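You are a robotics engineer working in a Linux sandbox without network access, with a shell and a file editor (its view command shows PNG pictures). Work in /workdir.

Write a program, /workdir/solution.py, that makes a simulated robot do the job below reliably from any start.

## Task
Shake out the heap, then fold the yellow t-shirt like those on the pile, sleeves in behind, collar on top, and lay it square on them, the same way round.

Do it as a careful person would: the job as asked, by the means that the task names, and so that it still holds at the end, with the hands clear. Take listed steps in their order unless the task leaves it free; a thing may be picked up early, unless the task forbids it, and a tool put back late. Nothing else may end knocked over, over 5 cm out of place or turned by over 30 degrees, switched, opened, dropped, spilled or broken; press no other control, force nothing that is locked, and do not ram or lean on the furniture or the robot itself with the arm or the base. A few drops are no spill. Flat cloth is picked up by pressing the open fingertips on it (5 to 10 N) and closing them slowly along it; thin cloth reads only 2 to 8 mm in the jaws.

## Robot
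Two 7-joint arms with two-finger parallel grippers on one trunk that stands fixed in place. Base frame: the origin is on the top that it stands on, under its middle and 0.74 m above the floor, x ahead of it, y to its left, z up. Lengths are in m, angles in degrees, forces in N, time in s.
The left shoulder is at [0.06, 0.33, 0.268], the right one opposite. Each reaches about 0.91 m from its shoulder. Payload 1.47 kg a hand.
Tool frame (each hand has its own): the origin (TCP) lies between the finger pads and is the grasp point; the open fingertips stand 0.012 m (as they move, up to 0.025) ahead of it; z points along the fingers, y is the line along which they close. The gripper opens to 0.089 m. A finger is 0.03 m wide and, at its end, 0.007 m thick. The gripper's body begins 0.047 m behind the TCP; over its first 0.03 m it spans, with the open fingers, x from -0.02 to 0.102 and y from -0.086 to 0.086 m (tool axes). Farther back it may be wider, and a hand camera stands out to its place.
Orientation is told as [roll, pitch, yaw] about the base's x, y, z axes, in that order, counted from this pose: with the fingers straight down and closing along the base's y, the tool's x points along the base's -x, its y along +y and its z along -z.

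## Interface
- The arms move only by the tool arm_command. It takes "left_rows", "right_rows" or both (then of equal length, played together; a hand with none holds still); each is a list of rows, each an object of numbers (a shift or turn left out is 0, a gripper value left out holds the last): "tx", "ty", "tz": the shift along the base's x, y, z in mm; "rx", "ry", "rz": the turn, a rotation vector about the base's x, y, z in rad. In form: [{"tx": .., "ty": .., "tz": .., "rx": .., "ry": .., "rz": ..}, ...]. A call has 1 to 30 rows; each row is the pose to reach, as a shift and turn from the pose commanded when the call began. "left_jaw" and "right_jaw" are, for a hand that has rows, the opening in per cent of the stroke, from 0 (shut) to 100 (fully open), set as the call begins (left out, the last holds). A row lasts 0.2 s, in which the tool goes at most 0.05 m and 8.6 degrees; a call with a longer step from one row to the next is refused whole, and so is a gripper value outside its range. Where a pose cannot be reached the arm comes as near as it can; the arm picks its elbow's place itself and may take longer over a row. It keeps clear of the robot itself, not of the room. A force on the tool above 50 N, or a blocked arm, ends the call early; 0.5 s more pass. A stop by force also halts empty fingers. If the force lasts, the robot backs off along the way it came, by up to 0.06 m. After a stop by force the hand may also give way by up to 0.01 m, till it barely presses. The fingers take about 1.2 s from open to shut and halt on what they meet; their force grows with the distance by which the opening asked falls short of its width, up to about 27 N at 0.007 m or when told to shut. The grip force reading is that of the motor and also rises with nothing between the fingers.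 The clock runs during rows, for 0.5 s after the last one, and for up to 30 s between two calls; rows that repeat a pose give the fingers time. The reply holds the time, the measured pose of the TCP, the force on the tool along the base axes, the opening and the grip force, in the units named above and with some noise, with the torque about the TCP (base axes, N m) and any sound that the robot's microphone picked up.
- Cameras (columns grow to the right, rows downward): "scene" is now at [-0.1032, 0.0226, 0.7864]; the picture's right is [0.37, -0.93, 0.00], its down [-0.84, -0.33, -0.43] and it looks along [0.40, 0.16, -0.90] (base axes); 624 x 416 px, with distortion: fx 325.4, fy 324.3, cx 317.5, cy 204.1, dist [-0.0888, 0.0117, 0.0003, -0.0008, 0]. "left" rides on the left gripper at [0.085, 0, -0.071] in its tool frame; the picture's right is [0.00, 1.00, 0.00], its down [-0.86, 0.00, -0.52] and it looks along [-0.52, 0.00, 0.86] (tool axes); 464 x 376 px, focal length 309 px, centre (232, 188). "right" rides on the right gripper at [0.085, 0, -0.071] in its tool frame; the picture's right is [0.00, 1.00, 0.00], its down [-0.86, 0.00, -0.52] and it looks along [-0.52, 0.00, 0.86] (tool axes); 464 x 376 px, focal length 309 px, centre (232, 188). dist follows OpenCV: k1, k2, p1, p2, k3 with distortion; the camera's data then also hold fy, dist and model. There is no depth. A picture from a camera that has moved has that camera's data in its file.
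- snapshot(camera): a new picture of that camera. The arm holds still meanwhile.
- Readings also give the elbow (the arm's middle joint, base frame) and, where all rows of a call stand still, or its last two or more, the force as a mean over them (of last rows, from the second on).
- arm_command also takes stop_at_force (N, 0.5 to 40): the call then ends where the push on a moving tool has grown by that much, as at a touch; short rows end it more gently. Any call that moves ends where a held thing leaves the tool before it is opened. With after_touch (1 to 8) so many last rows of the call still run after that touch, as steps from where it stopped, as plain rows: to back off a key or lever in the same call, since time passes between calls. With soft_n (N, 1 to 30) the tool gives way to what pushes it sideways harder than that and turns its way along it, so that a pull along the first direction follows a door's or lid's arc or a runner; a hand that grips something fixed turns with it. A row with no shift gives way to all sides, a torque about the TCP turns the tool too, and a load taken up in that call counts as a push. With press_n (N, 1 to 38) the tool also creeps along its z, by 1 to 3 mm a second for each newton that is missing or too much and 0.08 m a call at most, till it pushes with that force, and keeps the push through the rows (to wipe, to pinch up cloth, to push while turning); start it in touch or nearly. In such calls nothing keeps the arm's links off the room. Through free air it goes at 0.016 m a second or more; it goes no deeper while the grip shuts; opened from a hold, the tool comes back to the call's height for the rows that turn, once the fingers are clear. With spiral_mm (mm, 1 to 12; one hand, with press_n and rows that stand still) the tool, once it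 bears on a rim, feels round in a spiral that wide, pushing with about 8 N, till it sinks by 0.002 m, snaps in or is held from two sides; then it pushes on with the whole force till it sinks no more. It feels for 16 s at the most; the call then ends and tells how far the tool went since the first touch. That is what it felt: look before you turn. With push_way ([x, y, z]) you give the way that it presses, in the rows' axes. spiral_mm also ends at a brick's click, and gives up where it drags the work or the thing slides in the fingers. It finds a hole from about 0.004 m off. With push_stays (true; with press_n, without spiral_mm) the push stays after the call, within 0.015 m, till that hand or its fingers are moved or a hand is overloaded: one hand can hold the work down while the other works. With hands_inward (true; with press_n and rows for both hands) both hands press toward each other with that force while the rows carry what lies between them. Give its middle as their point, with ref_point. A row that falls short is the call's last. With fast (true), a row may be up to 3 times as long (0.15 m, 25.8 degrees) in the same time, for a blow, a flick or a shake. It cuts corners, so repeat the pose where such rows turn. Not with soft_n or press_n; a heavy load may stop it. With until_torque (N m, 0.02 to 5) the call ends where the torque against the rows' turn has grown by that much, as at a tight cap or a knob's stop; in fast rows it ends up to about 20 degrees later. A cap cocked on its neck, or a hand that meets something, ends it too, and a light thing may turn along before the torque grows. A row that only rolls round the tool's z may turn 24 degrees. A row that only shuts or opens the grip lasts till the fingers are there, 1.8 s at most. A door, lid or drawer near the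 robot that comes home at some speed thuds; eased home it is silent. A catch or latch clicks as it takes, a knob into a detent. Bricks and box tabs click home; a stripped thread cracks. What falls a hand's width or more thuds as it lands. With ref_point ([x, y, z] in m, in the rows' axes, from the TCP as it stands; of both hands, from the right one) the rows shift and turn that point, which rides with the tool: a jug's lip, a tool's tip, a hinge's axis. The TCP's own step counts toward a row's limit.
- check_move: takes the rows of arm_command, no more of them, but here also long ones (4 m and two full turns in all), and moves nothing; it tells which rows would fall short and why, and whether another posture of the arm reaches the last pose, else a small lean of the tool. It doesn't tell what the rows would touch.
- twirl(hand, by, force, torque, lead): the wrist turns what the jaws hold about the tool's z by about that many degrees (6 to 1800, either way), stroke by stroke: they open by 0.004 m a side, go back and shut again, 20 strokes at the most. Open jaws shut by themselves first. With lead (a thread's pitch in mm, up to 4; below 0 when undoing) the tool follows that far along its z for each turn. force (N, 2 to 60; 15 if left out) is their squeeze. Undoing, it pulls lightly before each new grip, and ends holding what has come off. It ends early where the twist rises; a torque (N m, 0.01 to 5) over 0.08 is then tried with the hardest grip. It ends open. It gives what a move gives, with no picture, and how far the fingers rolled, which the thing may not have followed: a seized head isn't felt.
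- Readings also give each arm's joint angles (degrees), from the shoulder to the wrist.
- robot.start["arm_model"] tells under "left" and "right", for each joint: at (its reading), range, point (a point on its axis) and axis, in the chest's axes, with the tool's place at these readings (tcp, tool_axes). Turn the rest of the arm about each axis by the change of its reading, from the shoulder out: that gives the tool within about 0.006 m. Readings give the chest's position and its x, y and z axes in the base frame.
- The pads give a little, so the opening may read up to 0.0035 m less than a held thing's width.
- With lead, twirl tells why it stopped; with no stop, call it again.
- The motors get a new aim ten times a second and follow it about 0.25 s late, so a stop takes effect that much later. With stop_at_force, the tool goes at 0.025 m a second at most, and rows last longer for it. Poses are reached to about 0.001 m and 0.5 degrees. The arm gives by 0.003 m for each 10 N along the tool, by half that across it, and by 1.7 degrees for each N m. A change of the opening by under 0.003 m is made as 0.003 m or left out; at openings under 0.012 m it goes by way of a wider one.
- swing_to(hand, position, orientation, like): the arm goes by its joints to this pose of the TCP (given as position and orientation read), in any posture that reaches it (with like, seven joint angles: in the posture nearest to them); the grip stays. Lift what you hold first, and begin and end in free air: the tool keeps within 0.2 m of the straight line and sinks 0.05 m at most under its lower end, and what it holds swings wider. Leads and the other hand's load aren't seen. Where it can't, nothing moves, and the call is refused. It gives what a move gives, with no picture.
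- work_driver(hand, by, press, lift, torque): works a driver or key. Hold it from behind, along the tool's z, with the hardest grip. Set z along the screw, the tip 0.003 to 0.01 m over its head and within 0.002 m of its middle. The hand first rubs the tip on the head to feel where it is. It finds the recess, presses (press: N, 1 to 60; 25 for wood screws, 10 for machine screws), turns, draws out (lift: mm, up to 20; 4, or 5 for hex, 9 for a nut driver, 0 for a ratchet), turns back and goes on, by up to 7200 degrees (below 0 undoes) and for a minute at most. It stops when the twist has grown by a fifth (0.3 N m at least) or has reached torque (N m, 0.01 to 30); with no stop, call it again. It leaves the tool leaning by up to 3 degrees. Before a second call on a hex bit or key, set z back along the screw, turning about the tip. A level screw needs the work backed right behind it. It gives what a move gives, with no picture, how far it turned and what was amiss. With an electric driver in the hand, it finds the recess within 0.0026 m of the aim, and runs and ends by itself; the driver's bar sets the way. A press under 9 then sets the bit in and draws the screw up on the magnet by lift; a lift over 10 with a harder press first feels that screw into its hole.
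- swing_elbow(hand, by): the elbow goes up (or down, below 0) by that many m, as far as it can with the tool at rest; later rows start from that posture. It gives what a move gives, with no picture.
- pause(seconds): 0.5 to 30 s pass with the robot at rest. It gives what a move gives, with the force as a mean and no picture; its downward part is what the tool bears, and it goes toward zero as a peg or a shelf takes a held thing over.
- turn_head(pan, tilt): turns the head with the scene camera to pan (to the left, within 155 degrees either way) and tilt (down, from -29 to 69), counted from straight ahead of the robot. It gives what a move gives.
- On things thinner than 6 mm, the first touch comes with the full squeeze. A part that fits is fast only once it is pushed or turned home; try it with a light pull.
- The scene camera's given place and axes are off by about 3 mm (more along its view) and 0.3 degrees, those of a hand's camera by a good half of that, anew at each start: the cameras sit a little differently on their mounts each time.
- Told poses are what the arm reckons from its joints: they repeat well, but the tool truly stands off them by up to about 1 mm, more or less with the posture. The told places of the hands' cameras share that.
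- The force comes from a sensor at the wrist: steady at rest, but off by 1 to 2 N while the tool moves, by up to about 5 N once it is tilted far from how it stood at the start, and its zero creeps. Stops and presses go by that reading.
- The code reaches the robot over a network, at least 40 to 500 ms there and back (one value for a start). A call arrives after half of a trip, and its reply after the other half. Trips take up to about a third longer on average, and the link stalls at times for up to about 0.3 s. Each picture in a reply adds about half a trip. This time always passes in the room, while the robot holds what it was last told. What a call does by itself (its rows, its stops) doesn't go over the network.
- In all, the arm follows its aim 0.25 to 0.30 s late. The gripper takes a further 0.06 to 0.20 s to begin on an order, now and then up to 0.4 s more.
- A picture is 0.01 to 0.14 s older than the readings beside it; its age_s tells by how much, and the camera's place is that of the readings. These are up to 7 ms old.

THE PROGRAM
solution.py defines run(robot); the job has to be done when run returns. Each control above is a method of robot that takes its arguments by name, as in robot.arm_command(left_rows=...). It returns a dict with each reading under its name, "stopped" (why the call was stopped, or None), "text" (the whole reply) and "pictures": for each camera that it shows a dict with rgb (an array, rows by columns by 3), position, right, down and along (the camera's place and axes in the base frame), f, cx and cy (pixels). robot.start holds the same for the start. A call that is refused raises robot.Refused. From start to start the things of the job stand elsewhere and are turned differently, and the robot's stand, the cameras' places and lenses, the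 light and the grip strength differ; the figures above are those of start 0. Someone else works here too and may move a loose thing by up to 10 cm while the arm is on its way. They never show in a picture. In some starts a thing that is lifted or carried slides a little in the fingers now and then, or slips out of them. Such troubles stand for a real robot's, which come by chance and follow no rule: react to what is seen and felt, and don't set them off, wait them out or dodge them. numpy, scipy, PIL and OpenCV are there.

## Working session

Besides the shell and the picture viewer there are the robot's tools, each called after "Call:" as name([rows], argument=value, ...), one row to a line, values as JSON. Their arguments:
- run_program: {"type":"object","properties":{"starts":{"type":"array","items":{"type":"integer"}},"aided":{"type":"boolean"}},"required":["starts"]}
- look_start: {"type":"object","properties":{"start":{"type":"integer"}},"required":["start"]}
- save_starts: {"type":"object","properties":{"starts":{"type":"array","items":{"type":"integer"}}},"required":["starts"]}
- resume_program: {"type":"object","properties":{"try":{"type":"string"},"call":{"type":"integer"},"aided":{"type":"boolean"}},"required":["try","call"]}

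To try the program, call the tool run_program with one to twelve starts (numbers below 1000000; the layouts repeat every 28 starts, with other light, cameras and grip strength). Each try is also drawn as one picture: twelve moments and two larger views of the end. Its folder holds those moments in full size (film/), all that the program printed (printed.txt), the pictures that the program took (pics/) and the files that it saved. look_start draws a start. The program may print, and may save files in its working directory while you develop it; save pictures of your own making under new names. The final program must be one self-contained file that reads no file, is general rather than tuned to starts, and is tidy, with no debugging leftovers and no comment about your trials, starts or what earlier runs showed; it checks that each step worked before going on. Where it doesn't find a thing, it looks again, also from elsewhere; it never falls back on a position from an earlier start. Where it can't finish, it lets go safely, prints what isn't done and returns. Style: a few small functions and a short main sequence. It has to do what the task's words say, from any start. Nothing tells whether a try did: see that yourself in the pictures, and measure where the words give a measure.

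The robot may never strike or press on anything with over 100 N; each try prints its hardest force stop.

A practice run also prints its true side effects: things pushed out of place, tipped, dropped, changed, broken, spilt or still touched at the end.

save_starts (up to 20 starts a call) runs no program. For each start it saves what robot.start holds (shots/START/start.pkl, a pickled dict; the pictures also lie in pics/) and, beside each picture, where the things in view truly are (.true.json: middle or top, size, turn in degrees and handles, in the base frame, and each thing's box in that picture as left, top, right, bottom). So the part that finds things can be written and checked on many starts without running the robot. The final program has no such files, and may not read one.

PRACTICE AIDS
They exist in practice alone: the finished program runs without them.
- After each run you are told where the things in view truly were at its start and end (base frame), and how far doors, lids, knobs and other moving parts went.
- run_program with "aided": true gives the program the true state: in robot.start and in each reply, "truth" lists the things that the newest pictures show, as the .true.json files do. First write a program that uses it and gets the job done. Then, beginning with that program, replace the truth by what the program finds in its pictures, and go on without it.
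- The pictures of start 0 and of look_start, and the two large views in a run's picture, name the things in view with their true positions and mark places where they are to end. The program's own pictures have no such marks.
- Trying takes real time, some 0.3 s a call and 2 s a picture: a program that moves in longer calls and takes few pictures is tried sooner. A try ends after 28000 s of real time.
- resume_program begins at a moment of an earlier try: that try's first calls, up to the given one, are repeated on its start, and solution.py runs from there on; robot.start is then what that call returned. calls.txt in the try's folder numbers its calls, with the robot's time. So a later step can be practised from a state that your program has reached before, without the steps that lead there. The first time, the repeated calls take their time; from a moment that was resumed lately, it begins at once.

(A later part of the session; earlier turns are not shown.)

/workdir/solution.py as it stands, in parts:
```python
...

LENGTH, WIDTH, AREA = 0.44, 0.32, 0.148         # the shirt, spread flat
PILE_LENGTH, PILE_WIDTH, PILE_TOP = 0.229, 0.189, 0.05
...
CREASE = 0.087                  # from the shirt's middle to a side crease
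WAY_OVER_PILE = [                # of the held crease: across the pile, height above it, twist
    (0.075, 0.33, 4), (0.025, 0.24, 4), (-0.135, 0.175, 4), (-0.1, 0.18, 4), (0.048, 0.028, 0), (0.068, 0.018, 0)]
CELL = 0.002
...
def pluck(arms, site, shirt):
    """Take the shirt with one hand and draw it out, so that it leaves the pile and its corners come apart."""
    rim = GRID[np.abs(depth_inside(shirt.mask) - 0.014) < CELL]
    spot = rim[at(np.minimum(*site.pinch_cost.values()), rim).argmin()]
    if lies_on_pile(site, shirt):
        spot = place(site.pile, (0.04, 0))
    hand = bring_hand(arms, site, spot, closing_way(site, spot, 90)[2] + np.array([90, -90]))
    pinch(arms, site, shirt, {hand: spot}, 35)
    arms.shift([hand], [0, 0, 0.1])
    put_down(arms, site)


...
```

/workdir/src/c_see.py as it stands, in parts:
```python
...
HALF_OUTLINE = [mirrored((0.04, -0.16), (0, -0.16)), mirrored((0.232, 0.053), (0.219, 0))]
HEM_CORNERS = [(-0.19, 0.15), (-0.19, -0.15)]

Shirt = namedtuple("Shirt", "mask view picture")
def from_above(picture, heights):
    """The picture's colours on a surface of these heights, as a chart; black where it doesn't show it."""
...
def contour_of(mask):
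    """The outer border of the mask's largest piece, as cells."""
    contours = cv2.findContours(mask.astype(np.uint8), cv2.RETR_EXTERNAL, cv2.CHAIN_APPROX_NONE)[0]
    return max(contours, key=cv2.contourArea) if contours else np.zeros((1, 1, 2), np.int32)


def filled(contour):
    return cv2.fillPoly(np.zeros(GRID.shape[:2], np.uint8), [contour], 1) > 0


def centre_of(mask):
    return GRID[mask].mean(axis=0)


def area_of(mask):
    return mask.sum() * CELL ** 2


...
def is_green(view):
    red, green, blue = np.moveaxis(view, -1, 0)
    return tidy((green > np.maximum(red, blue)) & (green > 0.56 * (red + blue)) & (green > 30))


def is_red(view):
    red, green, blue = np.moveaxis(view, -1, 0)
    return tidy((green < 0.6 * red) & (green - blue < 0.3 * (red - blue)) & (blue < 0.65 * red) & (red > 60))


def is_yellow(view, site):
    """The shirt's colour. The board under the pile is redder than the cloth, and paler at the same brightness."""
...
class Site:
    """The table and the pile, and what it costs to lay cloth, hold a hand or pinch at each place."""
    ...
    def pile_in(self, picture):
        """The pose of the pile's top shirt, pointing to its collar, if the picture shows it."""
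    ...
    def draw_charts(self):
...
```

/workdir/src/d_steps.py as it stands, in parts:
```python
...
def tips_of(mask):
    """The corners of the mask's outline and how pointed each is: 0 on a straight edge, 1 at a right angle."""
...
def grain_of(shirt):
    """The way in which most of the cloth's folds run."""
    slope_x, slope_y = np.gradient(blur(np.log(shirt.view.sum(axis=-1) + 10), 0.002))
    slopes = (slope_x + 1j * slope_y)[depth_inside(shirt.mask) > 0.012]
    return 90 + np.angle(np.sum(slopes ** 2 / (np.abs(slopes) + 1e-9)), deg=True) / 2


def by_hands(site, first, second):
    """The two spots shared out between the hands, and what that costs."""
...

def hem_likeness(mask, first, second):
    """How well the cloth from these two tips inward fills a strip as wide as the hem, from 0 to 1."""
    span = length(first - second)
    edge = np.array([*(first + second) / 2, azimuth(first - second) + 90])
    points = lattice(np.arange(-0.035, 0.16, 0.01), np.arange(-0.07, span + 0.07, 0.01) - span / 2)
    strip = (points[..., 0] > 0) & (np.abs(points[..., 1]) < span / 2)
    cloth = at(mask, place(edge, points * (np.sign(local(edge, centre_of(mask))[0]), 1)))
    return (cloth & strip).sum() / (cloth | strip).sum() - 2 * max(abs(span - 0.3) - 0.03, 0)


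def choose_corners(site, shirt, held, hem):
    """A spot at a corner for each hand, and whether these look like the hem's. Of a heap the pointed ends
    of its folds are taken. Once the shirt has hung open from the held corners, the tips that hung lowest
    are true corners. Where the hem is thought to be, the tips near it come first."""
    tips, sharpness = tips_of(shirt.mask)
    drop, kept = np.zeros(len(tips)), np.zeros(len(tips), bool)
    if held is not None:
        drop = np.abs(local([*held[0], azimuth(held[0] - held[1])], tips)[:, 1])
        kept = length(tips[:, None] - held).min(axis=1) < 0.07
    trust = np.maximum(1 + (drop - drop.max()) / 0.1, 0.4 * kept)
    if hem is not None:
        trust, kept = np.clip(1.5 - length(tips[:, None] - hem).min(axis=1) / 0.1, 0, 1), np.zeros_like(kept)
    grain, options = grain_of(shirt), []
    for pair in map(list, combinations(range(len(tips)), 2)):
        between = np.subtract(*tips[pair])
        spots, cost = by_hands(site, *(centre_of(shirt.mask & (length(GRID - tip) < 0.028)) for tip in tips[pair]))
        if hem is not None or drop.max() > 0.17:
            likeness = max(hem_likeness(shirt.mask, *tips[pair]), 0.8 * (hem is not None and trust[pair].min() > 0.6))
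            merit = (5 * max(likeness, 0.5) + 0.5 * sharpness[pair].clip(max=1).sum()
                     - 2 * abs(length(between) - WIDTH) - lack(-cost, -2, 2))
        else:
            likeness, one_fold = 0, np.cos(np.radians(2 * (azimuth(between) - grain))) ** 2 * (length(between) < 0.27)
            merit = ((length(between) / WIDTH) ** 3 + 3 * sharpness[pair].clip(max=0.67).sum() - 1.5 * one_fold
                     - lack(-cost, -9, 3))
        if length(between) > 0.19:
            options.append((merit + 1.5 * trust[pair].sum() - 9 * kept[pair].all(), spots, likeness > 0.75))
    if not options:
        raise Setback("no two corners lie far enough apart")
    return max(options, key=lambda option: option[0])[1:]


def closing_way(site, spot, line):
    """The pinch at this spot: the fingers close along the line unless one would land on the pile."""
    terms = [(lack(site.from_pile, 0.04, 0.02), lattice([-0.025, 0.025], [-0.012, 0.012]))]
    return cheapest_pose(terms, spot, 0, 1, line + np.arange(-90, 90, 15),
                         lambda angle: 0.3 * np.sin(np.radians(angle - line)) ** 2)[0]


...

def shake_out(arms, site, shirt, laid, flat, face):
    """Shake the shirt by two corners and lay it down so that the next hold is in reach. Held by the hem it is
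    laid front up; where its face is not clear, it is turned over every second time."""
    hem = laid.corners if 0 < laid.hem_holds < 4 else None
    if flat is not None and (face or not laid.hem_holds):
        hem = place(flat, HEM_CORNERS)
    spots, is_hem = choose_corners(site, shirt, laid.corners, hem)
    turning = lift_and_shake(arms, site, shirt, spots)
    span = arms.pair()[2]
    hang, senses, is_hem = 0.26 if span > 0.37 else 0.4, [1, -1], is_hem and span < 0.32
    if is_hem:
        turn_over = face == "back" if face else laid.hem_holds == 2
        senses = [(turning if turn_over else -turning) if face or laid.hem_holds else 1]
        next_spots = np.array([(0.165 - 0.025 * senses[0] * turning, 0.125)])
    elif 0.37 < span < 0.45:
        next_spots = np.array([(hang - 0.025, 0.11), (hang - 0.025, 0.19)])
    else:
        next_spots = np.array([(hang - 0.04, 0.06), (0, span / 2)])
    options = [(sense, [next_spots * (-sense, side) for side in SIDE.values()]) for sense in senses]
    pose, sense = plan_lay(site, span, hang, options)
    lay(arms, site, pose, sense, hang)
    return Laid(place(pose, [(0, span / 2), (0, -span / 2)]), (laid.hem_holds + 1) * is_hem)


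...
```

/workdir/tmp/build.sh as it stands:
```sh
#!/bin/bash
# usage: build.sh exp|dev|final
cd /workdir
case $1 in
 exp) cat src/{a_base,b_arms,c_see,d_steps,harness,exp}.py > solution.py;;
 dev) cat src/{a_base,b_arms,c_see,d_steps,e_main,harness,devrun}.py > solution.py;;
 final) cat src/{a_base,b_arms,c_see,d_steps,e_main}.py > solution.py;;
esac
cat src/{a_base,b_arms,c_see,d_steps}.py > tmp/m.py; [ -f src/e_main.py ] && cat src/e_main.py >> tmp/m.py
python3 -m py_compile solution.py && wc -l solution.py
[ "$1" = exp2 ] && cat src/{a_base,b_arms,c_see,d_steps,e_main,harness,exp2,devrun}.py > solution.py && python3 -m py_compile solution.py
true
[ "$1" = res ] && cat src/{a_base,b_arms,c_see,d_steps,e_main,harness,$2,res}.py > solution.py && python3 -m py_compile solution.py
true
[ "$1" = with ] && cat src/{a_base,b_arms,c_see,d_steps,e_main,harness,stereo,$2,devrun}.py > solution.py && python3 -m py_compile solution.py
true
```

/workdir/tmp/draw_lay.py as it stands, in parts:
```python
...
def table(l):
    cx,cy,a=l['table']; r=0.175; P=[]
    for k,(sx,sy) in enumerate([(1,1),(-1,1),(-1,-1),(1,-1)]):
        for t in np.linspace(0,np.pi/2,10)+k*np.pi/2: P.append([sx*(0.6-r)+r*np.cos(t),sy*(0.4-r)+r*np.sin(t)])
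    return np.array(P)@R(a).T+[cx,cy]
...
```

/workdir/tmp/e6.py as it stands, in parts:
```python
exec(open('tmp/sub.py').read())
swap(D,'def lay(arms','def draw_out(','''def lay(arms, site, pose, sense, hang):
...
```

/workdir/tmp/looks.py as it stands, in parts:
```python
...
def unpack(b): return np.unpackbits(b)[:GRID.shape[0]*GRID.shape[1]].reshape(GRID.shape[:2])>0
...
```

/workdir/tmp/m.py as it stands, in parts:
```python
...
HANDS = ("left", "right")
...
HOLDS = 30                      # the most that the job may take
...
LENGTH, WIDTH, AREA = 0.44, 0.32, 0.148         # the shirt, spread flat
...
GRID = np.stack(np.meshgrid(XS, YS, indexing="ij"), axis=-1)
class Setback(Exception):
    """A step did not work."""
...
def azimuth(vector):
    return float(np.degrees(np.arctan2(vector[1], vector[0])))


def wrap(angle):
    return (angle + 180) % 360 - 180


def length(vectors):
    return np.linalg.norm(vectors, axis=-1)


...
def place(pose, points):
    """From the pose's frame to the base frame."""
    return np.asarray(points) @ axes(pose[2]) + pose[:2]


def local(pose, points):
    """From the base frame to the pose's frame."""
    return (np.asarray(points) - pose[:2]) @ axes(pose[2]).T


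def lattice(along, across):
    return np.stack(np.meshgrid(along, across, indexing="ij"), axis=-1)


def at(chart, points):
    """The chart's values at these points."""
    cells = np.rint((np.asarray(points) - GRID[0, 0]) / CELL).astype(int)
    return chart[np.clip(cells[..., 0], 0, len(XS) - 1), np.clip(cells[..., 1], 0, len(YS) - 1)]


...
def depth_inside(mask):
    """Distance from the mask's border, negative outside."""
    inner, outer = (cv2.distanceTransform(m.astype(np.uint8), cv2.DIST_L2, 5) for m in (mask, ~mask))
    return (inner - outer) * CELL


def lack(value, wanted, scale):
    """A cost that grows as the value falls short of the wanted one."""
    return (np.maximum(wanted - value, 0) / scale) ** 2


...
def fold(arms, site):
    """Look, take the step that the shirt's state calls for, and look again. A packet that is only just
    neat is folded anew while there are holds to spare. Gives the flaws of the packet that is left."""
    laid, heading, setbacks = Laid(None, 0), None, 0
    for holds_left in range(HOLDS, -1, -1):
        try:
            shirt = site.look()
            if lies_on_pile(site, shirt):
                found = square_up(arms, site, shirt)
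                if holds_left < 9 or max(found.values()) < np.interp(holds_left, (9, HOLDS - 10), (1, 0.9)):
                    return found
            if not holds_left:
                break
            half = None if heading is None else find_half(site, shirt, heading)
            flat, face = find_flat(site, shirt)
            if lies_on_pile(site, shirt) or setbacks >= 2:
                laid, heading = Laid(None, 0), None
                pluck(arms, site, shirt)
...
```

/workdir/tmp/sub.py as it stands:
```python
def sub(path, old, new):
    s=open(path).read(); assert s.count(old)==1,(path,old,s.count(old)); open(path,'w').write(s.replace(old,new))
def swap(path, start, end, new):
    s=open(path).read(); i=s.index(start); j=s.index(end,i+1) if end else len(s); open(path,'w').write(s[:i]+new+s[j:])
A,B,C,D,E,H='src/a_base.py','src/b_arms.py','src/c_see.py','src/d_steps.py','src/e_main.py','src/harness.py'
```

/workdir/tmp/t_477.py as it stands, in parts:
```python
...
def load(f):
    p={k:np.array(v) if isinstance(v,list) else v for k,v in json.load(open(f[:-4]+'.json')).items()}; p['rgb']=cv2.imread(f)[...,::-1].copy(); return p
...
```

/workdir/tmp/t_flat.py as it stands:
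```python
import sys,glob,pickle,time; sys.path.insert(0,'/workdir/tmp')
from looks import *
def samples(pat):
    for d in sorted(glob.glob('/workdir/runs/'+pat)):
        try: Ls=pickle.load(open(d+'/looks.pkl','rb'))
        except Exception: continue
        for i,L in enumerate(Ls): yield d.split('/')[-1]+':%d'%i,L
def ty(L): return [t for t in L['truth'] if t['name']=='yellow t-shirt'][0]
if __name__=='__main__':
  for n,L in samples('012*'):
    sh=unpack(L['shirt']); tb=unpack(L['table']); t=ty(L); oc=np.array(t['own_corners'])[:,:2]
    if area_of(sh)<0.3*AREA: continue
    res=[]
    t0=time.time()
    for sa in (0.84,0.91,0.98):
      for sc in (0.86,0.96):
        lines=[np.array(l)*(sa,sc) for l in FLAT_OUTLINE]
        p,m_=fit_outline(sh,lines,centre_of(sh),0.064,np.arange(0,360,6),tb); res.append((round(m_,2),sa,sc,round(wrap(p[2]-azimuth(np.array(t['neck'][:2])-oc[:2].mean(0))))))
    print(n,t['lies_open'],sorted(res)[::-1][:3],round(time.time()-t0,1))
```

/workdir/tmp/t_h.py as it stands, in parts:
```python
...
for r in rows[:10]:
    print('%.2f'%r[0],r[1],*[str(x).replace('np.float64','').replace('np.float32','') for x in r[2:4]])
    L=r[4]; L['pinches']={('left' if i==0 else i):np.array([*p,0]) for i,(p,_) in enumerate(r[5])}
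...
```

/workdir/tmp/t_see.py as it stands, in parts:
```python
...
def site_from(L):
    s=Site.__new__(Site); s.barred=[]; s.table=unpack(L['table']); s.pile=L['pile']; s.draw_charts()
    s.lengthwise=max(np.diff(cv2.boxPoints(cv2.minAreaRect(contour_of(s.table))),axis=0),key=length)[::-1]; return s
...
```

```bash
cd /workdir && cp -r src src_v8 && cat > tmp/e.py <<'EOF'
exec(open('tmp/sub.py').read())
swap(D,'def hem_likeness','def closing_way','''def hem_likeness(mask, first, second):
    """How much these two tips look like the hem's corners: the cloth beyond them fills a strip as wide as
    the hem, widens far from them where the sleeves would be, and is alike on both sides."""
    span = length(first - second)
    edge = np.array([*(first + second) / 2, azimuth(first - second) + 90])
    points = lattice(np.arange(-0.098, 0.5, 0.004), np.linspace(-0.3, 0.3, 151))
    cloth = at(mask, place(edge, points * (np.sign(local(edge, centre_of(mask))[0]), 1)))
    inward, aside = points[..., 0], np.abs(points[..., 1]) - span / 2
    strip, near = (inward > 0) & (aside < 0), (inward > -0.04) & (inward < 0.16) & (aside < 0.07)
    filling = (near & cloth & strip).sum() / (near & (cloth | strip)).sum()
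    sleeves, lopsided = ((inward > 0.22) & (aside > 0))[cloth].mean(), 1 - cloth[:, ::-1][cloth].mean()
    return filling + 1.7 * sleeves - 0.35 * lopsided - 2 * max(abs(span - 0.3) - 0.03, 0)


def choose_corners(site, shirt, held, spread, may_repeat):
    """A spot at a corner for each hand, and whether these look like the hem's. Of a heap the pointed ends
    of its folds are taken. Once the shirt is spread the hem is sought; the tips that hung lowest from
    the held corners are true corners."""
    tips, sharpness = tips_of(shirt.mask)
    drop, kept = np.zeros(len(tips)), np.zeros(len(tips), bool)
    if held is not None:
        drop = np.abs(local([*held[0], azimuth(held[0] - held[1])], tips)[:, 1])
        kept = length(tips[:, None] - held).min(axis=1) < 0.08
    trust = np.maximum(1 + (drop - drop.max()) / 0.1, 0.4 * kept)
    grain, options = grain_of(shirt), []
    for pair in map(list, combinations(range(len(tips)), 2)):
        between = np.subtract(*tips[pair])
        if length(between) < 0.19:
            continue
        spots, cost = by_hands(site, *(centre_of(shirt.mask & (length(GRID - tip) < 0.028)) for tip in tips[pair]))
        if spread or drop.max() > 0.17:
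            likeness = hem_likeness(shirt.mask, *tips[pair])
            merit = 20 * max(likeness, 0.62) - lack(-cost, -3, 2.5)
        else:
            likeness, one_fold = 0, np.cos(np.radians(2 * (azimuth(between) - grain))) ** 2 * (length(between) < 0.27)
            merit = ((length(between) / WIDTH) ** 3 + 3 * sharpness[pair].clip(max=0.67).sum() - 1.5 * one_fold
                     - lack(-cost, -9, 3))
        repeated = kept[pair].all() and not may_repeat
        options.append((merit + 1.5 * trust[pair].sum() - 9 * repeated, spots, likeness > 0.66))
    if not options:
        raise Setback("no two corners lie far enough apart")
    return max(options, key=lambda option: option[0])[1:]


''')
swap(D,'def shake_out','    turning = lift_and_shake','''def shake_out(arms, site, shirt, laid, spread, face):
    """Shake the shirt by two corners and lay it down so that the next hold is in reach. Held by the hem it is
    laid front up; where its face is not clear, it is turned over every second time."""
    may_repeat = (face or laid.hem_holds) and laid.hem_holds < 4
    spots, is_hem = choose_corners(site, shirt, laid.corners, spread, may_repeat)
''')
sub(C,'HEM_CORNERS = [(-0.19, 0.15), (-0.19, -0.15)]\n','')
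sub(E,'shake_out(arms, site, shirt, laid, flat, face)','shake_out(arms, site, shirt, laid, flat is not None, face)')
sub(E,'''and look again. A packet that is only just
    neat is folded anew while there are holds to spare. Gives the flaws of the packet that is left."""''','''and look again. A packet that is not neat
    is folded anew while there are holds to spare. Gives the flaws of the packet that is left."""''')
sub(E,'max(found.values()) < np.interp(holds_left, (9, HOLDS - 10), (1, 0.9))','max(found.values()) <= 1')
EOF
python3 tmp/e.py; grep -n "def shake_out" -A8 src/d_steps.py | head -20; bash tmp/build.sh final; cat tmp/t_see.py; cat tmp/t_477.py
```

```text
280:def shake_out(arms, site, shirt, laid, spread, face):
281-    """Shake the shirt by two corners and lay it down so that the next hold is in reach. Held by the hem it is
282-    laid front up; where its face is not clear, it is turned over every second time."""
283-    may_repeat = (face or laid.hem_holds) and laid.hem_holds < 4
284-    spots, is_hem = choose_corners(site, shirt, laid.corners, spread, may_repeat)
285-    turning = lift_and_shake(arms, site, shirt, spots)
286-    span = arms.pair()[2]
287-    hang, senses, is_hem = 0.26 if span > 0.37 else 0.4, [1, -1], is_hem and span < 0.32
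288-    if is_hem:
1077 solution.py
import sys; sys.path.insert(0,'/workdir/tmp')
from t_flat import *
import m
def site_from(L):
    s=Site.__new__(Site); s.barred=[]; s.table=unpack(L['table']); s.pile=L['pile']; s.draw_charts()
    s.lengthwise=max(np.diff(cv2.boxPoints(cv2.minAreaRect(contour_of(s.table))),axis=0),key=length)[::-1]; return s
def reshirt(L,s):
    view=from_above(L['picture'],s.drape+0.005)
    return Shirt(filled(contour_of(tidy(is_yellow(view,s)|is_hidden(view)&unpack(L['shirt'])))),view,L['picture'])
TR=[]
for nm in('fit_outline','find_seam'):
    def w(f):
        def g(*a,**k): r=f(*a,**k); TR.append(round(r[1],2)); return r
        return g
    setattr(m,nm,w(getattr(m,nm)))
if __name__=='__main__':
  ims=[]
  for n,L in samples(sys.argv[1]):
    i=int(n.split(':')[1])
    if len(sys.argv)>2 and str(i) not in sys.argv[2]: continue
    s=site_from(L); sh=reshirt(L,s); t0=time.time(); L['shirt']=np.packbits(sh.mask); TR.clear()
    if lies_on_pile(s,sh): kind='packet %s'%is_neat(s,sh); L['pinches']=None
    elif (h:=find_half(s,sh)) is not None: kind='half'; L['pinches']={'left':np.array([*place(h,(0.012,CREASE)),h[2]+90]),'right':np.array([*place(h,(0.185,CREASE)),h[2]+90])}
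    elif (f:=find_flat(s,sh)) is not None: L['pinches'],c=middle_pinches(s,sh,f); kind='flat %.1f'%c
    else:
        held=None if i==0 else np.array(ty(L)['own_corners'])[2:,:2] if i==1 else np.array(ty(L)['own_corners'])[:2,:2]
        sp,hem=choose_corners(s,sh,held); l=azimuth(sp['left']-sp['right']); L['pinches']={h:closing_way(s,sp[h],l) for h in HANDS}; kind='hem' if hem else 'any'
    print(n,kind,TR,'axis %.0f'%(azimuth(s.lengthwise)%180),'%.1fs'%(time.time()-t0))
    ims.append(tile(L,n[9:]+' '+kind,half=0.15 if i==0 else 0.28,px=0.0024*(0.15/0.28 if i==0 else 1))[:232,:232])
  ims+=[ims[0]*0]*(-len(ims)%8)
  cv2.imwrite('/workdir/tmp/a.png',np.vstack([np.hstack(ims[i:i+8]) for i in range(0,len(ims),8)]))
import sys,json; sys.path.insert(0,'/workdir/tmp')
from m import *
def load(f):
    p={k:np.array(v) if isinstance(v,list) else v for k,v in json.load(open(f[:-4]+'.json')).items()}; p['rgb']=cv2.imread(f)[...,::-1].copy(); return p
if __name__=='__main__':
    p=load('runs/040_start477/pics/005_scene.png'); v=from_above(p,0.045)
    print(at(v,(0.495,0.1)),at(blur(v,0.01),(0.495,0.1)),at(blur(v,0.01),(0.3,0.3)),area_of(is_green(from_above(p,0))),area_of(is_red(v)))
```

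```bash
cd /workdir && cat > tmp/t_gen.py <<'EOF'
import sys; sys.path.insert(0,'/workdir/tmp')
from t_see import *
part=int(sys.argv[1]); G=pickle.load(open('tmp/gen%d.pkl'%part,'rb')); out=[]
LK=[]
_h=m.hem_likeness
def h(mask,a,b):
    r=_h(mask,a,b); LK.append((r,a,b)); return r
m.hem_likeness=h
for g in G:
    s=site_from(g); mask=unpack(g['mask']); sh=Shirt(mask,from_above(g['picture'],s.drape+0.005),g['picture'])
    held=place(g['pose'],[(0,g['span']/2),(0,-g['span']/2)])
    k=''.join(sorted(x[0] for x in g['prev'])); k+=('diag' if g['span']>0.42 else 'side')*(k=='HS')
    LK.clear()
    try: sp,ish=choose_corners(s,sh,held,area_of(mask)>0.73*AREA,k=='HH')
    except Setback: continue
    P=np.array([sp[h] for h in HANDS]); d=length(P[:,None]-g['C'][:2]); y=max(d[0,0],d[1,1])<0.06 or max(d[0,1],d[1,0])<0.06
    lk=min(LK,key=lambda r:min(length(r[1]-P[0])+length(r[2]-P[1]),length(r[1]-P[1])+length(r[2]-P[0])))[0] if LK else None
    d=length(g['tips'][:,None]-g['C'][:2]); has=(d.min(0)<0.06).all()
    out.append((g['name'],k+('1' if k=='SS' and g['i']==1 or k=='HH' and g['folded'] else ''),has,y,ish,lk,g['area']))
pickle.dump(out,open('tmp/res%d.pkl'%part,'wb'))
EOF
(python3 tmp/t_gen.py 0 & python3 tmp/t_gen.py 1; wait); python3 - <<'EOF'
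import pickle,numpy as np
from collections import defaultdict
R=pickle.load(open('/workdir/tmp/res0.pkl','rb'))+pickle.load(open('/workdir/tmp/res1.pkl','rb'))
T=defaultdict(list)
for r in R: T[r[1]].append(r)
for k,v in T.items():
    print(k,len(v),'has',sum(r[2] for r in v),'hit',sum(r[3] for r in v),'hit&ish',sum(r[3] and r[4] for r in v),'false ish',sum((not r[3]) and r[4] for r in v),'heapmode',sum(r[5] is None for r in v),
      np.sort([r[5] for r in v if r[3] and r[5] is not None])[:5].round(2), np.sort([r[5] for r in v if not r[3] and r[5] is not None])[::-1][:8].round(2))
print([r for r in T['SS1'] if not r[3]])
EOF
```

```text
SS 16 has 16 hit 16 hit&ish 16 false ish 0 heapmode 0 [0.7  0.87 0.87 0.91 0.92] []
HH1 155 has 143 hit 123 hit&ish 123 false ish 31 heapmode 0 [0.87 0.88 0.9  0.91 0.91] [0.99 0.97 0.93 0.91 0.89 0.88 0.88 0.87]
SS1 140 has 140 hit 140 hit&ish 140 false ish 0 heapmode 0 [0.74 0.76 0.79 0.81 0.82] []
HH 26 has 23 hit 20 hit&ish 20 false ish 6 heapmode 0 [0.86 0.88 0.9  0.92 0.92] [0.86 0.85 0.77 0.75 0.74 0.72]
NS 30 has 21 hit 18 hit&ish 18 false ish 11 heapmode 0 [0.72 0.74 0.75 0.78 0.79] [0.85 0.82 0.78 0.77 0.76 0.75 0.74 0.73]
HN 29 has 28 hit 15 hit&ish 15 false ish 13 heapmode 0 [0.75 0.77 0.81 0.81 0.83] [0.84 0.83 0.83 0.82 0.81 0.81 0.77 0.74]
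?S 20 has 6 hit 7 hit&ish 7 false ish 12 heapmode 0 [0.75 0.77 0.81 0.9  0.91] [0.96 0.9  0.9  0.78 0.74 0.73 0.71 0.7 ]
HSdiag 16 has 1 hit 0 hit&ish 0 false ish 4 heapmode 1 [] [0.77 0.75 0.69 0.67 0.65 0.65 0.63 0.62]
HSside 41 has 30 hit 23 hit&ish 23 false ish 17 heapmode 0 [0.78 0.82 0.88 0.91 0.93] [0.92 0.81 0.81 0.79 0.77 0.76 0.76 0.74]
?H 17 has 8 hit 4 hit&ish 4 false ish 11 heapmode 1 [0.81 0.95 0.98 1.  ] [0.82 0.82 0.79 0.78 0.76 0.74 0.72 0.71]
?N 6 has 1 hit 1 hit&ish 1 false ish 4 heapmode 0 [0.82] [0.78 0.74 0.71 0.67 0.64]
?? 11 has 4 hit 1 hit&ish 1 false ish 5 heapmode 1 [0.92] [0.91 0.75 0.73 0.72 0.71 0.63 0.62 0.58]
[]
```

```bash
cd /workdir && sed -i 's/spots, likeness > 0.66))/spots, likeness > 0.72))/' src/d_steps.py && bash tmp/build.sh final && cat > tmp/t_cast.py <<'EOF'
import sys; sys.path.insert(0,'/workdir/tmp')
from t_477 import *
import pickle,glob
seen=pickle.load(open('tmp/seen.pkl','rb')); part=int(sys.argv[1])
print(len(seen), list(seen.items())[:2])
def site(p):
    s=Site.__new__(Site); s.barred=[]
    s.table=filled(cv2.convexHull(contour_of(is_green(from_above(p,0))))); s.pile=s.pile_in(p); return s
n=0;bad=[]
for j,d in enumerate(sorted(glob.glob('runs/0[34]*_start*'))):
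    if j%2!=part: continue
    fs=sorted(glob.glob(d+'/pics/*_scene.png'))
    if len(fs)<2: continue
    p=load(fs[1]); s=site(p); n+=1
    row=[d[5:],round(area_of(s.table),2),s.pile is not None]
    if s.pile is None: print(row); continue
    s.draw_charts(); m0=filled(contour_of(is_yellow(from_above(p,s.drape+0.005),s))); v=from_above(p,0); tc=np.median(v[is_green(v)],axis=0)
    row+=[round(area_of(m0)/AREA,2),tc.round().tolist()]
    for g in ((1.1,1,0.9),(0.9,1,1.1),(1,0.92,1),(0.7,0.7,0.7),(1.25,1.25,1.25)):
        q=dict(p,rgb=np.clip(p['rgb']*np.array(g),0,255).astype(np.uint8)); t=site(q)
        if t.pile is None: row.append('NOPILE%s'%(g,)); continue
        t.draw_charts(); m1=filled(contour_of(is_yellow(from_above(q,t.drape+0.005),t)))
        a=(t.table^s.table).sum()/s.table.sum(); b=(m1^m0).sum()/max(m0.sum(),1); c=length(t.pile[:2]-s.pile[:2]); e=abs(wrap(t.pile[2]-s.pile[2]))
        if a>0.05 or b>0.15 or c>0.01 or e>5: row.append((g,round(a,2),round(b,2),round(c,3),round(e)))
    print(*row,flush=True)
EOF
(python3 tmp/t_cast.py 0 > tmp/p1.txt & python3 tmp/t_cast.py 1 > tmp/p2.txt; wait); cat tmp/p1.txt tmp/p2.txt | sed 's/np.float64//g' | cut -c1-220
```

```text
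1077 solution.py
226 [(1, 'shots/1/pics/000_scene.png'), (20, 'shots/20/pics/000_scene.png')]
030_start296 0.92 True 0.22 [66.0, 102.0, 81.0]
030_start299 0.69 True 0.19 [76.0, 112.0, 90.0]
030_start304 0.79 True 0.21 [68.0, 99.0, 77.0]
030_start306 0.72 True 0.2 [74.0, 107.0, 94.0] ((0.9, 1, 1.1), (0.2), (0.03), (0.001), 1) ((1, 0.92, 1), (0.21), (0.02), (0.001), 0)
030_start312 0.77 True 0.21 [79.0, 108.0, 84.0]
030_start315 0.8 True 0.2 [85.0, 124.0, 109.0]
['031_start319', (0.81), False]
032_start313 0.93 True 0.22 [86.0, 129.0, 106.0]
032_start317 0.93 True 0.22 [82.0, 112.0, 86.0]
032_start326 0.81 True 0.21 [88.0, 124.0, 99.0]
032_start329 0.81 True 0.21 [84.0, 113.0, 98.0]
032_start335 0.91 True 0.22 [74.0, 103.0, 77.0]
032_start338 0.78 True 0.2 [91.0, 129.0, 108.0]
033_start341 0.93 True 0.21 [74.0, 117.0, 107.0] NOPILE(0.9, 1, 1.1) NOPILE(1, 0.92, 1)
033_start343 0.81 True 0.2 [103.0, 133.0, 102.0]
033_start345 0.93 True 0.22 [89.0, 121.0, 96.0]
033_start347 0.8 True 0.2 [78.0, 117.0, 103.0] ((0.9, 1, 1.1), (0.08), (0.06), (0.002), 0) ((1, 0.92, 1), (0.08), (0.02), (0.001), 0)
033_start349 0.75 True 0.2 [87.0, 126.0, 112.0] ((0.9, 1, 1.1), (0.14), (0.04), (0.001), 0) ((1, 0.92, 1), (0.14), (0.01), (0.001), 0)
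033_start351 0.78 True 0.21 [62.0, 93.0, 78.0] ((1, 0.92, 1), (0.06), (0.02), (0.001), 1)
034_start354 0.8 True 0.22 [98.0, 126.0, 97.0]
034_start357 0.81 True 0.21 [80.0, 106.0, 90.0] ((1, 0.92, 1), (0.15), (0.06), (0.002), 0)
034_start359 0.92 True 0.23 [79.0, 106.0, 82.0] ((1, 0.92, 1), (0.1), (0.03), (0.001), 0)
034_start361 0.74 True 0.2 [88.0, 123.0, 101.0] ((1, 0.92, 1), (0.08), (0.02), (0.001), 0)
034_start363 0.95 True 0.23 [88.0, 118.0, 92.0]
034_start366 0.8 True 0.21 [90.0, 127.0, 112.0] ((0.9, 1, 1.1), (0.1), (0.05), (0.002), 0) ((1, 0.92, 1), (0.14), (0.02), (0.001), 0)
035_start367 0.94 True 0.22 [81.0, 113.0, 91.0]
035_start370 0.77 True 0.21 [86.0, 122.0, 99.0]
035_start373 0.91 True 0.21 [73.0, 109.0, 85.0]
035_start379 0.78 True 0.21 [88.0, 117.0, 96.0] ((1, 0.92, 1), (0.09), (0.06), (0.001), 1)
035_start382 0.79 True 0.22 [90.0, 117.0, 93.0] ((1, 0.92, 1), (0.08), (0.06), (0.001), 0)
035_start391 0.93 True 0.23 [94.0, 125.0, 95.0]
036_start395 0.92 True 0.22 [88.0, 122.0, 95.0] ((1, 0.92, 1), (0.1), (0.02), (0.001), 0)
036_start400 0.82 True 0.23 [71.0, 103.0, 74.0]
036_start402 0.77 True 0.21 [119.0, 150.0, 122.0] ((1, 0.92, 1), (0.18), (0.03), (0.001), 0)
036_start406 0.82 True 0.22 [77.0, 104.0, 80.0]
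036_start410 0.78 True 0.21 [94.0, 127.0, 99.0]
036_start418 0.71 True 0.21 [91.0, 121.0, 96.0]
037_start421 0.75 True 0.21 [87.0, 117.0, 95.0] NOPILE(1, 0.92, 1)
037_start424 0.75 True 0.21 [108.0, 139.0, 109.0]
037_start430 0.79 True 0.21 [124.0, 159.0, 127.0]
037_start434 0.83 True 0.22 [88.0, 118.0, 93.0]
037_start439 0.66 True 0.19 [100.0, 130.0, 102.0]
037_start446 0.7 True 0.2 [105.0, 143.0, 118.0]
039_start448 0.75 True 0.2 [90.0, 128.0, 110.0] ((1, 0.92, 1), (0.06), (0.02), (0.001), 0)
039_start452 0.78 True 0.21 [72.0, 106.0, 87.0]
039_start459 0.8 True 0.2 [84.0, 118.0, 99.0] ((1, 0.92, 1), (0.06), (0.02), (0.001), 1)
039_start467 0.67 True 0.19 [78.0, 114.0, 95.0]
039_start469 0.83 True 0.21 [89.0, 121.0, 102.0]
039_start473 0.74 True 0.21 [100.0, 135.0, 114.0] NOPILE(1, 0.92, 1)
040_start476 0.77 True 0.2 [99.0, 134.0, 112.0] ((1, 0.92, 1), (0.06), (0.02), (0.001), 0)
040_start478 0.81 True 0.22 [88.0, 113.0, 87.0]
040_start480 0.75 True 0.2 [84.0, 119.0, 103.0] ((0.9, 1, 1.1), (0.07), (0.04), (0.002), 1) ((1, 0.92, 1), (0.13), (0.01), (0.0), 0)
040_start482 0.81 True 0.21 [72.0, 107.0, 87.0]
040_start484 0.82 True 0.22 [79.0, 120.0, 93.0]
040_start486 0.77 True 0.2 [89.0, 123.0, 106.0] ((1, 0.92, 1), (0.13), (0.01), (0.0), 0)
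226 [(1, 'shots/1/pics/000_scene.png'), (20, 'shots/20/pics/000_scene.png')]
030_start297 0.81 True 0.2 [100.0, 140.0, 125.0] ((1, 0.92, 1), (0.07), (0.01), (0.001), 0)
030_start302 0.73 True 0.21 [92.0, 120.0, 97.0] ((1, 0.92, 1), (0.11), (0.01), (0.001), 0)
030_start305 0.74 True 0.21 [87.0, 121.0, 98.0]
030_start309 0.76 True 0.21 [95.0, 130.0, 108.0]
030_start314 0.79 True 0.22 [97.0, 121.0, 92.0] ((1, 0.92, 1), (0.09), (0.12), (0.0), 0)
030_start319 0.79 True 0.2 [76.0, 112.0, 100.0] ((0.9, 1, 1.1), (0.09), (0.05), (0.002), 0) ((1, 0.92, 1), (0.09), (0.02), (0.001), 0)
032_start311 0.91 True 0.22 [82.0, 112.0, 88.0]
032_start316 0.83 True 0.22 [75.0, 121.0, 100.0]
032_start320 0.78 True 0.21 [82.0, 113.0, 89.0]
032_start328 0.93 True 0.22 [71.0, 110.0, 92.0]
032_start331 0.92 True 0.23 [90.0, 119.0, 94.0] ((1, 0.92, 1), (0.13), (0.03), (0.001), 0)
032_start336 0.78 True 0.2 [75.0, 110.0, 99.0] ((0.9, 1, 1.1), (0.16), (0.04), (0.001), 0) ((1, 0.92, 1), (0.16), (0.02), (0.001), 1)
033_start340 0.75 True 0.2 [89.0, 123.0, 101.0]
033_start342 0.8 True 0.22 [94.0, 128.0, 104.0]
033_start344 0.82 True 0.23 [74.0, 100.0, 71.0]
033_start346 0.78 True 0.21 [94.0, 129.0, 106.0] ((1, 0.92, 1), (0.12), (0.02), (0.0), 1)
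033_start348 0.8 True 0.21 [100.0, 134.0, 110.0]
033_start350 0.82 True 0.21 [85.0, 115.0, 92.0]
034_start353 0.83 True 0.21 [91.0, 126.0, 103.0]
034_start355 0.7 True 0.2 [86.0, 113.0, 85.0]
034_start358 0.73 True 0.21 [84.0, 115.0, 92.0] ((1, 0.92, 1), (0.08), (0.02), (0.002), 2)
034_start360 0.79 True 0.21 [89.0, 122.0, 95.0]
034_start362 0.7 True 0.21 [92.0, 117.0, 94.0] ((1, 0.92, 1), (0.19), (0.03), (0.001), 0)
034_start364 0.78 True 0.21 [69.0, 94.0, 75.0] ((1, 0.92, 1), (0.05), (0.02), (0.001), 0)
035_start365 0.75 True 0.21 [97.0, 130.0, 107.0] ((1, 0.92, 1), (0.07), (0.02), (0.001), 0)
035_start369 0.94 True 0.22 [90.0, 131.0, 107.0]
035_start372 0.84 True 0.23 [64.0, 98.0, 71.0]
035_start378 0.84 True 0.22 [96.0, 131.0, 111.0] ((1, 0.92, 1), (0.07), (0.01), (0.001), 0)
035_start380 0.93 True 0.23 [96.0, 127.0, 98.0]
035_start383 0.69 True 0.19 [87.0, 118.0, 100.0] NOPILE(1, 0.92, 1)
036_start392 0.76 True 0.2 [92.0, 122.0, 106.0] ((1, 0.92, 1), (0.22), (0.03), (0.001), 0)
036_start398 0.79 True 0.22 [77.0, 102.0, 80.0] ((1, 0.92, 1), (0.08), (0.06), (0.002), 0)
036_start401 0.93 True 0.22 [83.0, 114.0, 85.0]
036_start405 0.73 True 0.2 [92.0, 124.0, 104.0] ((1, 0.92, 1), (0.13), (0.01), (0.001), 2)
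036_start408 0.93 True 0.23 [81.0, 115.0, 93.0]
036_start411 0.68 True 0.2 [83.0, 104.0, 80.0] ((1, 0.92, 1), (0.2), (0.03), (0.001), 0)
037_start420 0.79 True 0.2 [89.0, 123.0, 99.0]
037_start423 0.93 True 0.22 [73.0, 108.0, 87.0]
037_start426 0.77 True 0.21 [73.0, 104.0, 88.0]
037_start433 0.76 True 0.2 [82.0, 123.0, 108.0] ((1, 0.92, 1), (0.06), (0.01), (0.001), 0)
037_start438 0.81 True 0.21 [83.0, 119.0, 98.0]
037_start442 0.72 True 0.21 [98.0, 125.0, 104.0] ((1, 0.92, 1), (0.14), (0.03), (0.001), 1)
['038_start423', (0.87), False]
039_start450 0.79 True 0.21 [95.0, 124.0, 98.0]
039_start455 0.82 True 0.21 [73.0, 101.0, 81.0] ((1, 0.92, 1), (0.08), (0.02), (0.001), 0)
039_start460 0.78 True 0.21 [88.0, 120.0, 96.0]
039_start468 0.93 True 0.22 [81.0, 117.0, 90.0]
039_start472 0.78 True 0.21 [94.0, 125.0, 95.0]
039_start474 0.72 True 0.21 [77.0, 107.0, 86.0]
040_start477 0.76 True 0.22 [99.0, 115.0, 83.0] ((1.1, 1, 0.9), (0.06), (2.08), (0.001), 0) NOPILE(1, 0.92, 1)
040_start479 0.93 True 0.21 [79.0, 123.0, 109.0] NOPILE(0.9, 1, 1.1) ((1, 0.92, 1), (0.19), (0.02), (0.001), 0)
040_start481 0.92 True 0.23 [100.0, 132.0, 108.0] NOPILE(1, 0.92, 1)
040_start483 0.82 True 0.2 [96.0, 131.0, 113.0]
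040_start485 0.92 True 0.22 [67.0, 104.0, 85.0]
040_start487 0.75 True 0.2 [78.0, 109.0, 94.0] ((1, 0.92, 1), (0.12), (0.02), (0.001), 0)
```

```bash
cd /workdir && cat > tmp/t_wb.py <<'EOF'
import sys; sys.path.insert(0,'/workdir/tmp')
from t_477 import *
import pickle,glob
seen=pickle.load(open('tmp/seen.pkl','rb')); part=int(sys.argv[1]); out=[]
def site(p):
    s=Site.__new__(Site); s.barred=[]
    s.table=filled(cv2.convexHull(contour_of(is_green(from_above(p,0))))); s.pile=s.pile_in(p); return s
done=set()
for j,d in enumerate(sorted(glob.glob('runs/0[234]*_start*'))):
    if j%2!=part: continue
    fs=sorted(glob.glob(d+'/pics/*.png')); sc=[f for f in fs if 'scene' in f]
    if len(sc)<3: continue
    p=load(sc[1]); s=site(p)
    if s.pile is None: continue
    s.draw_charts()
    hs=[f for f in fs[3:] if 'scene' not in f][:2]
    for f in [sc[1]]+hs:
        p=load(f); v=from_above(p,0); w=from_above(p,s.drape+0.005); G=is_green(v)&s.table; R=is_red(w)&(s.from_pile<-0.02); Y=depth_inside(is_yellow(w,s)&(s.from_pile>0.05))>0.01
        med=lambda v,M:np.median(v[M],axis=0) if M.sum()>300 else np.full(3,np.nan)
        out.append((d[5:],f[-9:-4],med(v,G),med(w,R),med(w,Y)))
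pickle.dump(out,open('tmp/res%d.pkl'%part,'wb'))
EOF
(python3 tmp/t_wb.py 0 & python3 tmp/t_wb.py 1; wait); python3 - <<'EOF'
import pickle,numpy as np
np.set_printoptions(precision=2,suppress=True,linewidth=200)
R=pickle.load(open('/workdir/tmp/res0.pkl','rb'))+pickle.load(open('/workdir/tmp/res1.pkl','rb'))
for nm,sel in (('scene',lambda r:r[1]=='scene'),('hand',lambda r:r[1]!='scene')):
    S=[r for r in R if sel(r)]; G,Rd,Y=(np.array([r[k] for r in S]) for k in (2,3,4)); print(nm,len(S))
    q=lambda x:np.nanpercentile(x,[0,2,10,50,90,98,100])
    print('table g/r',q(G[:,1]/G[:,0]),'g/b',q(G[:,1]/G[:,2]),'g',q(G[:,1]))
    for tag,k in (('raw',1),('wb',np.array([85,119,97])/G)):
        r,y=Rd*k,Y*k
        print(tag,'red g/r',q(r[:,1]/r[:,0]),'b/r',q(r[:,2]/r[:,0]),'hue',q((r[:,1]-r[:,2])/(r[:,0]-r[:,2])))
        print(tag,'yel hue',q((y[:,1]-y[:,2])/(y[:,0]-y[:,2])),'b/r',q(y[:,2]/y[:,0]),'r',q(y[:,0]))
EOF
```

```text
scene 172
table g/r [1.16 1.25 1.3  1.38 1.49 1.58 1.63] g/b [1.1  1.12 1.15 1.23 1.3  1.38 1.42] g [ 88.91  93.56 103.32 118.72 132.11 142.5  158.9 ]
raw red g/r [0.33 0.34 0.35 0.4  0.42 0.44 0.46] b/r [0.23 0.25 0.28 0.34 0.38 0.42 0.45] hue [-0.02  0.02  0.04  0.09  0.12  0.13  0.14]
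raw yel hue [0.62 0.67 0.69 0.72 0.76 0.78 0.85] b/r [0.1  0.11 0.13 0.18 0.22 0.26 0.31] r [119.36 130.23 141.54 170.99 195.9  208.82 218.45]
wb red g/r [0.3  0.32 0.35 0.4  0.43 0.44 0.48] b/r [0.25 0.26 0.3  0.35 0.37 0.38 0.4 ] hue [0.05 0.06 0.07 0.09 0.11 0.12 0.12]
wb yel hue [0.63 0.65 0.68 0.74 0.77 0.78 0.8 ] b/r [0.11 0.12 0.14 0.18 0.22 0.24 0.26] r [128.95 134.39 142.03 167.71 196.48 219.43 235.51]
hand 342
table g/r [1.17 1.25 1.29 1.38 1.49 1.6  1.69] g/b [1.09 1.11 1.15 1.23 1.32 1.38 1.46] g [ 82.18  91.34 102.71 120.73 145.48 161.76 172.23]
raw red g/r [0.29 0.32 0.34 0.38 0.41 0.44 0.49] b/r [0.2  0.23 0.26 0.31 0.37 0.41 0.44] hue [0.   0.03 0.05 0.09 0.12 0.14 0.16]
raw yel hue [0.62 0.67 0.69 0.73 0.76 0.81 0.84] b/r [0.08 0.12 0.15 0.19 0.23 0.26 0.28] r [123.78 139.59 150.07 175.86 204.59 221.45 251.11]
wb red g/r [0.3  0.33 0.34 0.38 0.41 0.44 0.49] b/r [0.23 0.25 0.28 0.32 0.35 0.39 0.44] hue [0.04 0.05 0.07 0.09 0.12 0.13 0.14]
wb yel hue [0.61 0.66 0.69 0.74 0.78 0.79 0.79] b/r [0.09 0.13 0.15 0.19 0.22 0.25 0.27] r [106.64 137.57 145.   169.47 202.72 220.75 236.34]
```

```bash
cd /workdir && cat > tmp/e.py <<'EOF'
exec(open('tmp/sub.py').read())
sub(D,'''    rim = GRID[np.abs(depth_inside(shirt.mask) - 0.014) < CELL]
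''','''    depth = depth_inside(shirt.mask)
    rim = GRID[np.abs(depth - min(depth.max(), 0.014)) < CELL]
''')
EOF
python3 tmp/e.py; bash tmp/build.sh final; awk 'length>120' solution.py; timeout 550 python3 tmp/fake.py 0 | tail -8; python3 - <<'EOF'
import re,ast
s=open('/workdir/solution.py').read(); t=ast.parse(s)
names=[n.name for n in ast.walk(t) if isinstance(n,(ast.FunctionDef,ast.ClassDef))]+[x.id for n in t.body if isinstance(n,ast.Assign) for tg in n.targets for x in ast.walk(tg) if isinstance(x,ast.Name)]
print([n for n in names if len(re.findall(r'\b'+n+r'\b',s))<2])
EOF
head -20 runs/040_start478/calls.txt | cut -c1-250
```

```text
1078 solution.py
Not done: the shirt could not be folded
['LENGTH']
1 3.8 s swing_to
2 5.2 s turn_head
3 5.3 s snapshot
4 7.2 s swing_to
5 7.4 s snapshot
6 9.9 s swing_to
7 13.8 s swing_to
8 13.9 s snapshot
9 17.1 s swing_to
10 17.2 s snapshot
11 20.0 s swing_to
12 22.9 s arm_command
13 25.8 s swing_to
14 25.9 s check_move
15 29.7 s swing_to
16 29.8 s check_move
17 29.9 s snapshot
18 31.4 s arm_command
19 36.9 s arm_command
20 43.1 s arm_command
```

```bash
cd /workdir && cat > tmp/e.py <<'EOF'
exec(open('tmp/sub.py').read())
sub(A,'LENGTH, WIDTH, AREA = 0.44, 0.32, 0.148         # the shirt, spread flat','WIDTH, AREA = 0.32, 0.148       # the shirt, spread flat')
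sub(A,'WAY_OVER_PILE = [                # of','WAY_OVER_PILE = [               # of')
EOF
python3 tmp/e.py; bash tmp/build.sh final; grep -nw LENGTH solution.py; cp -r src src_v9; cp solution.py tmp/solution_v9.py
```

```text
1078 solution.py
```

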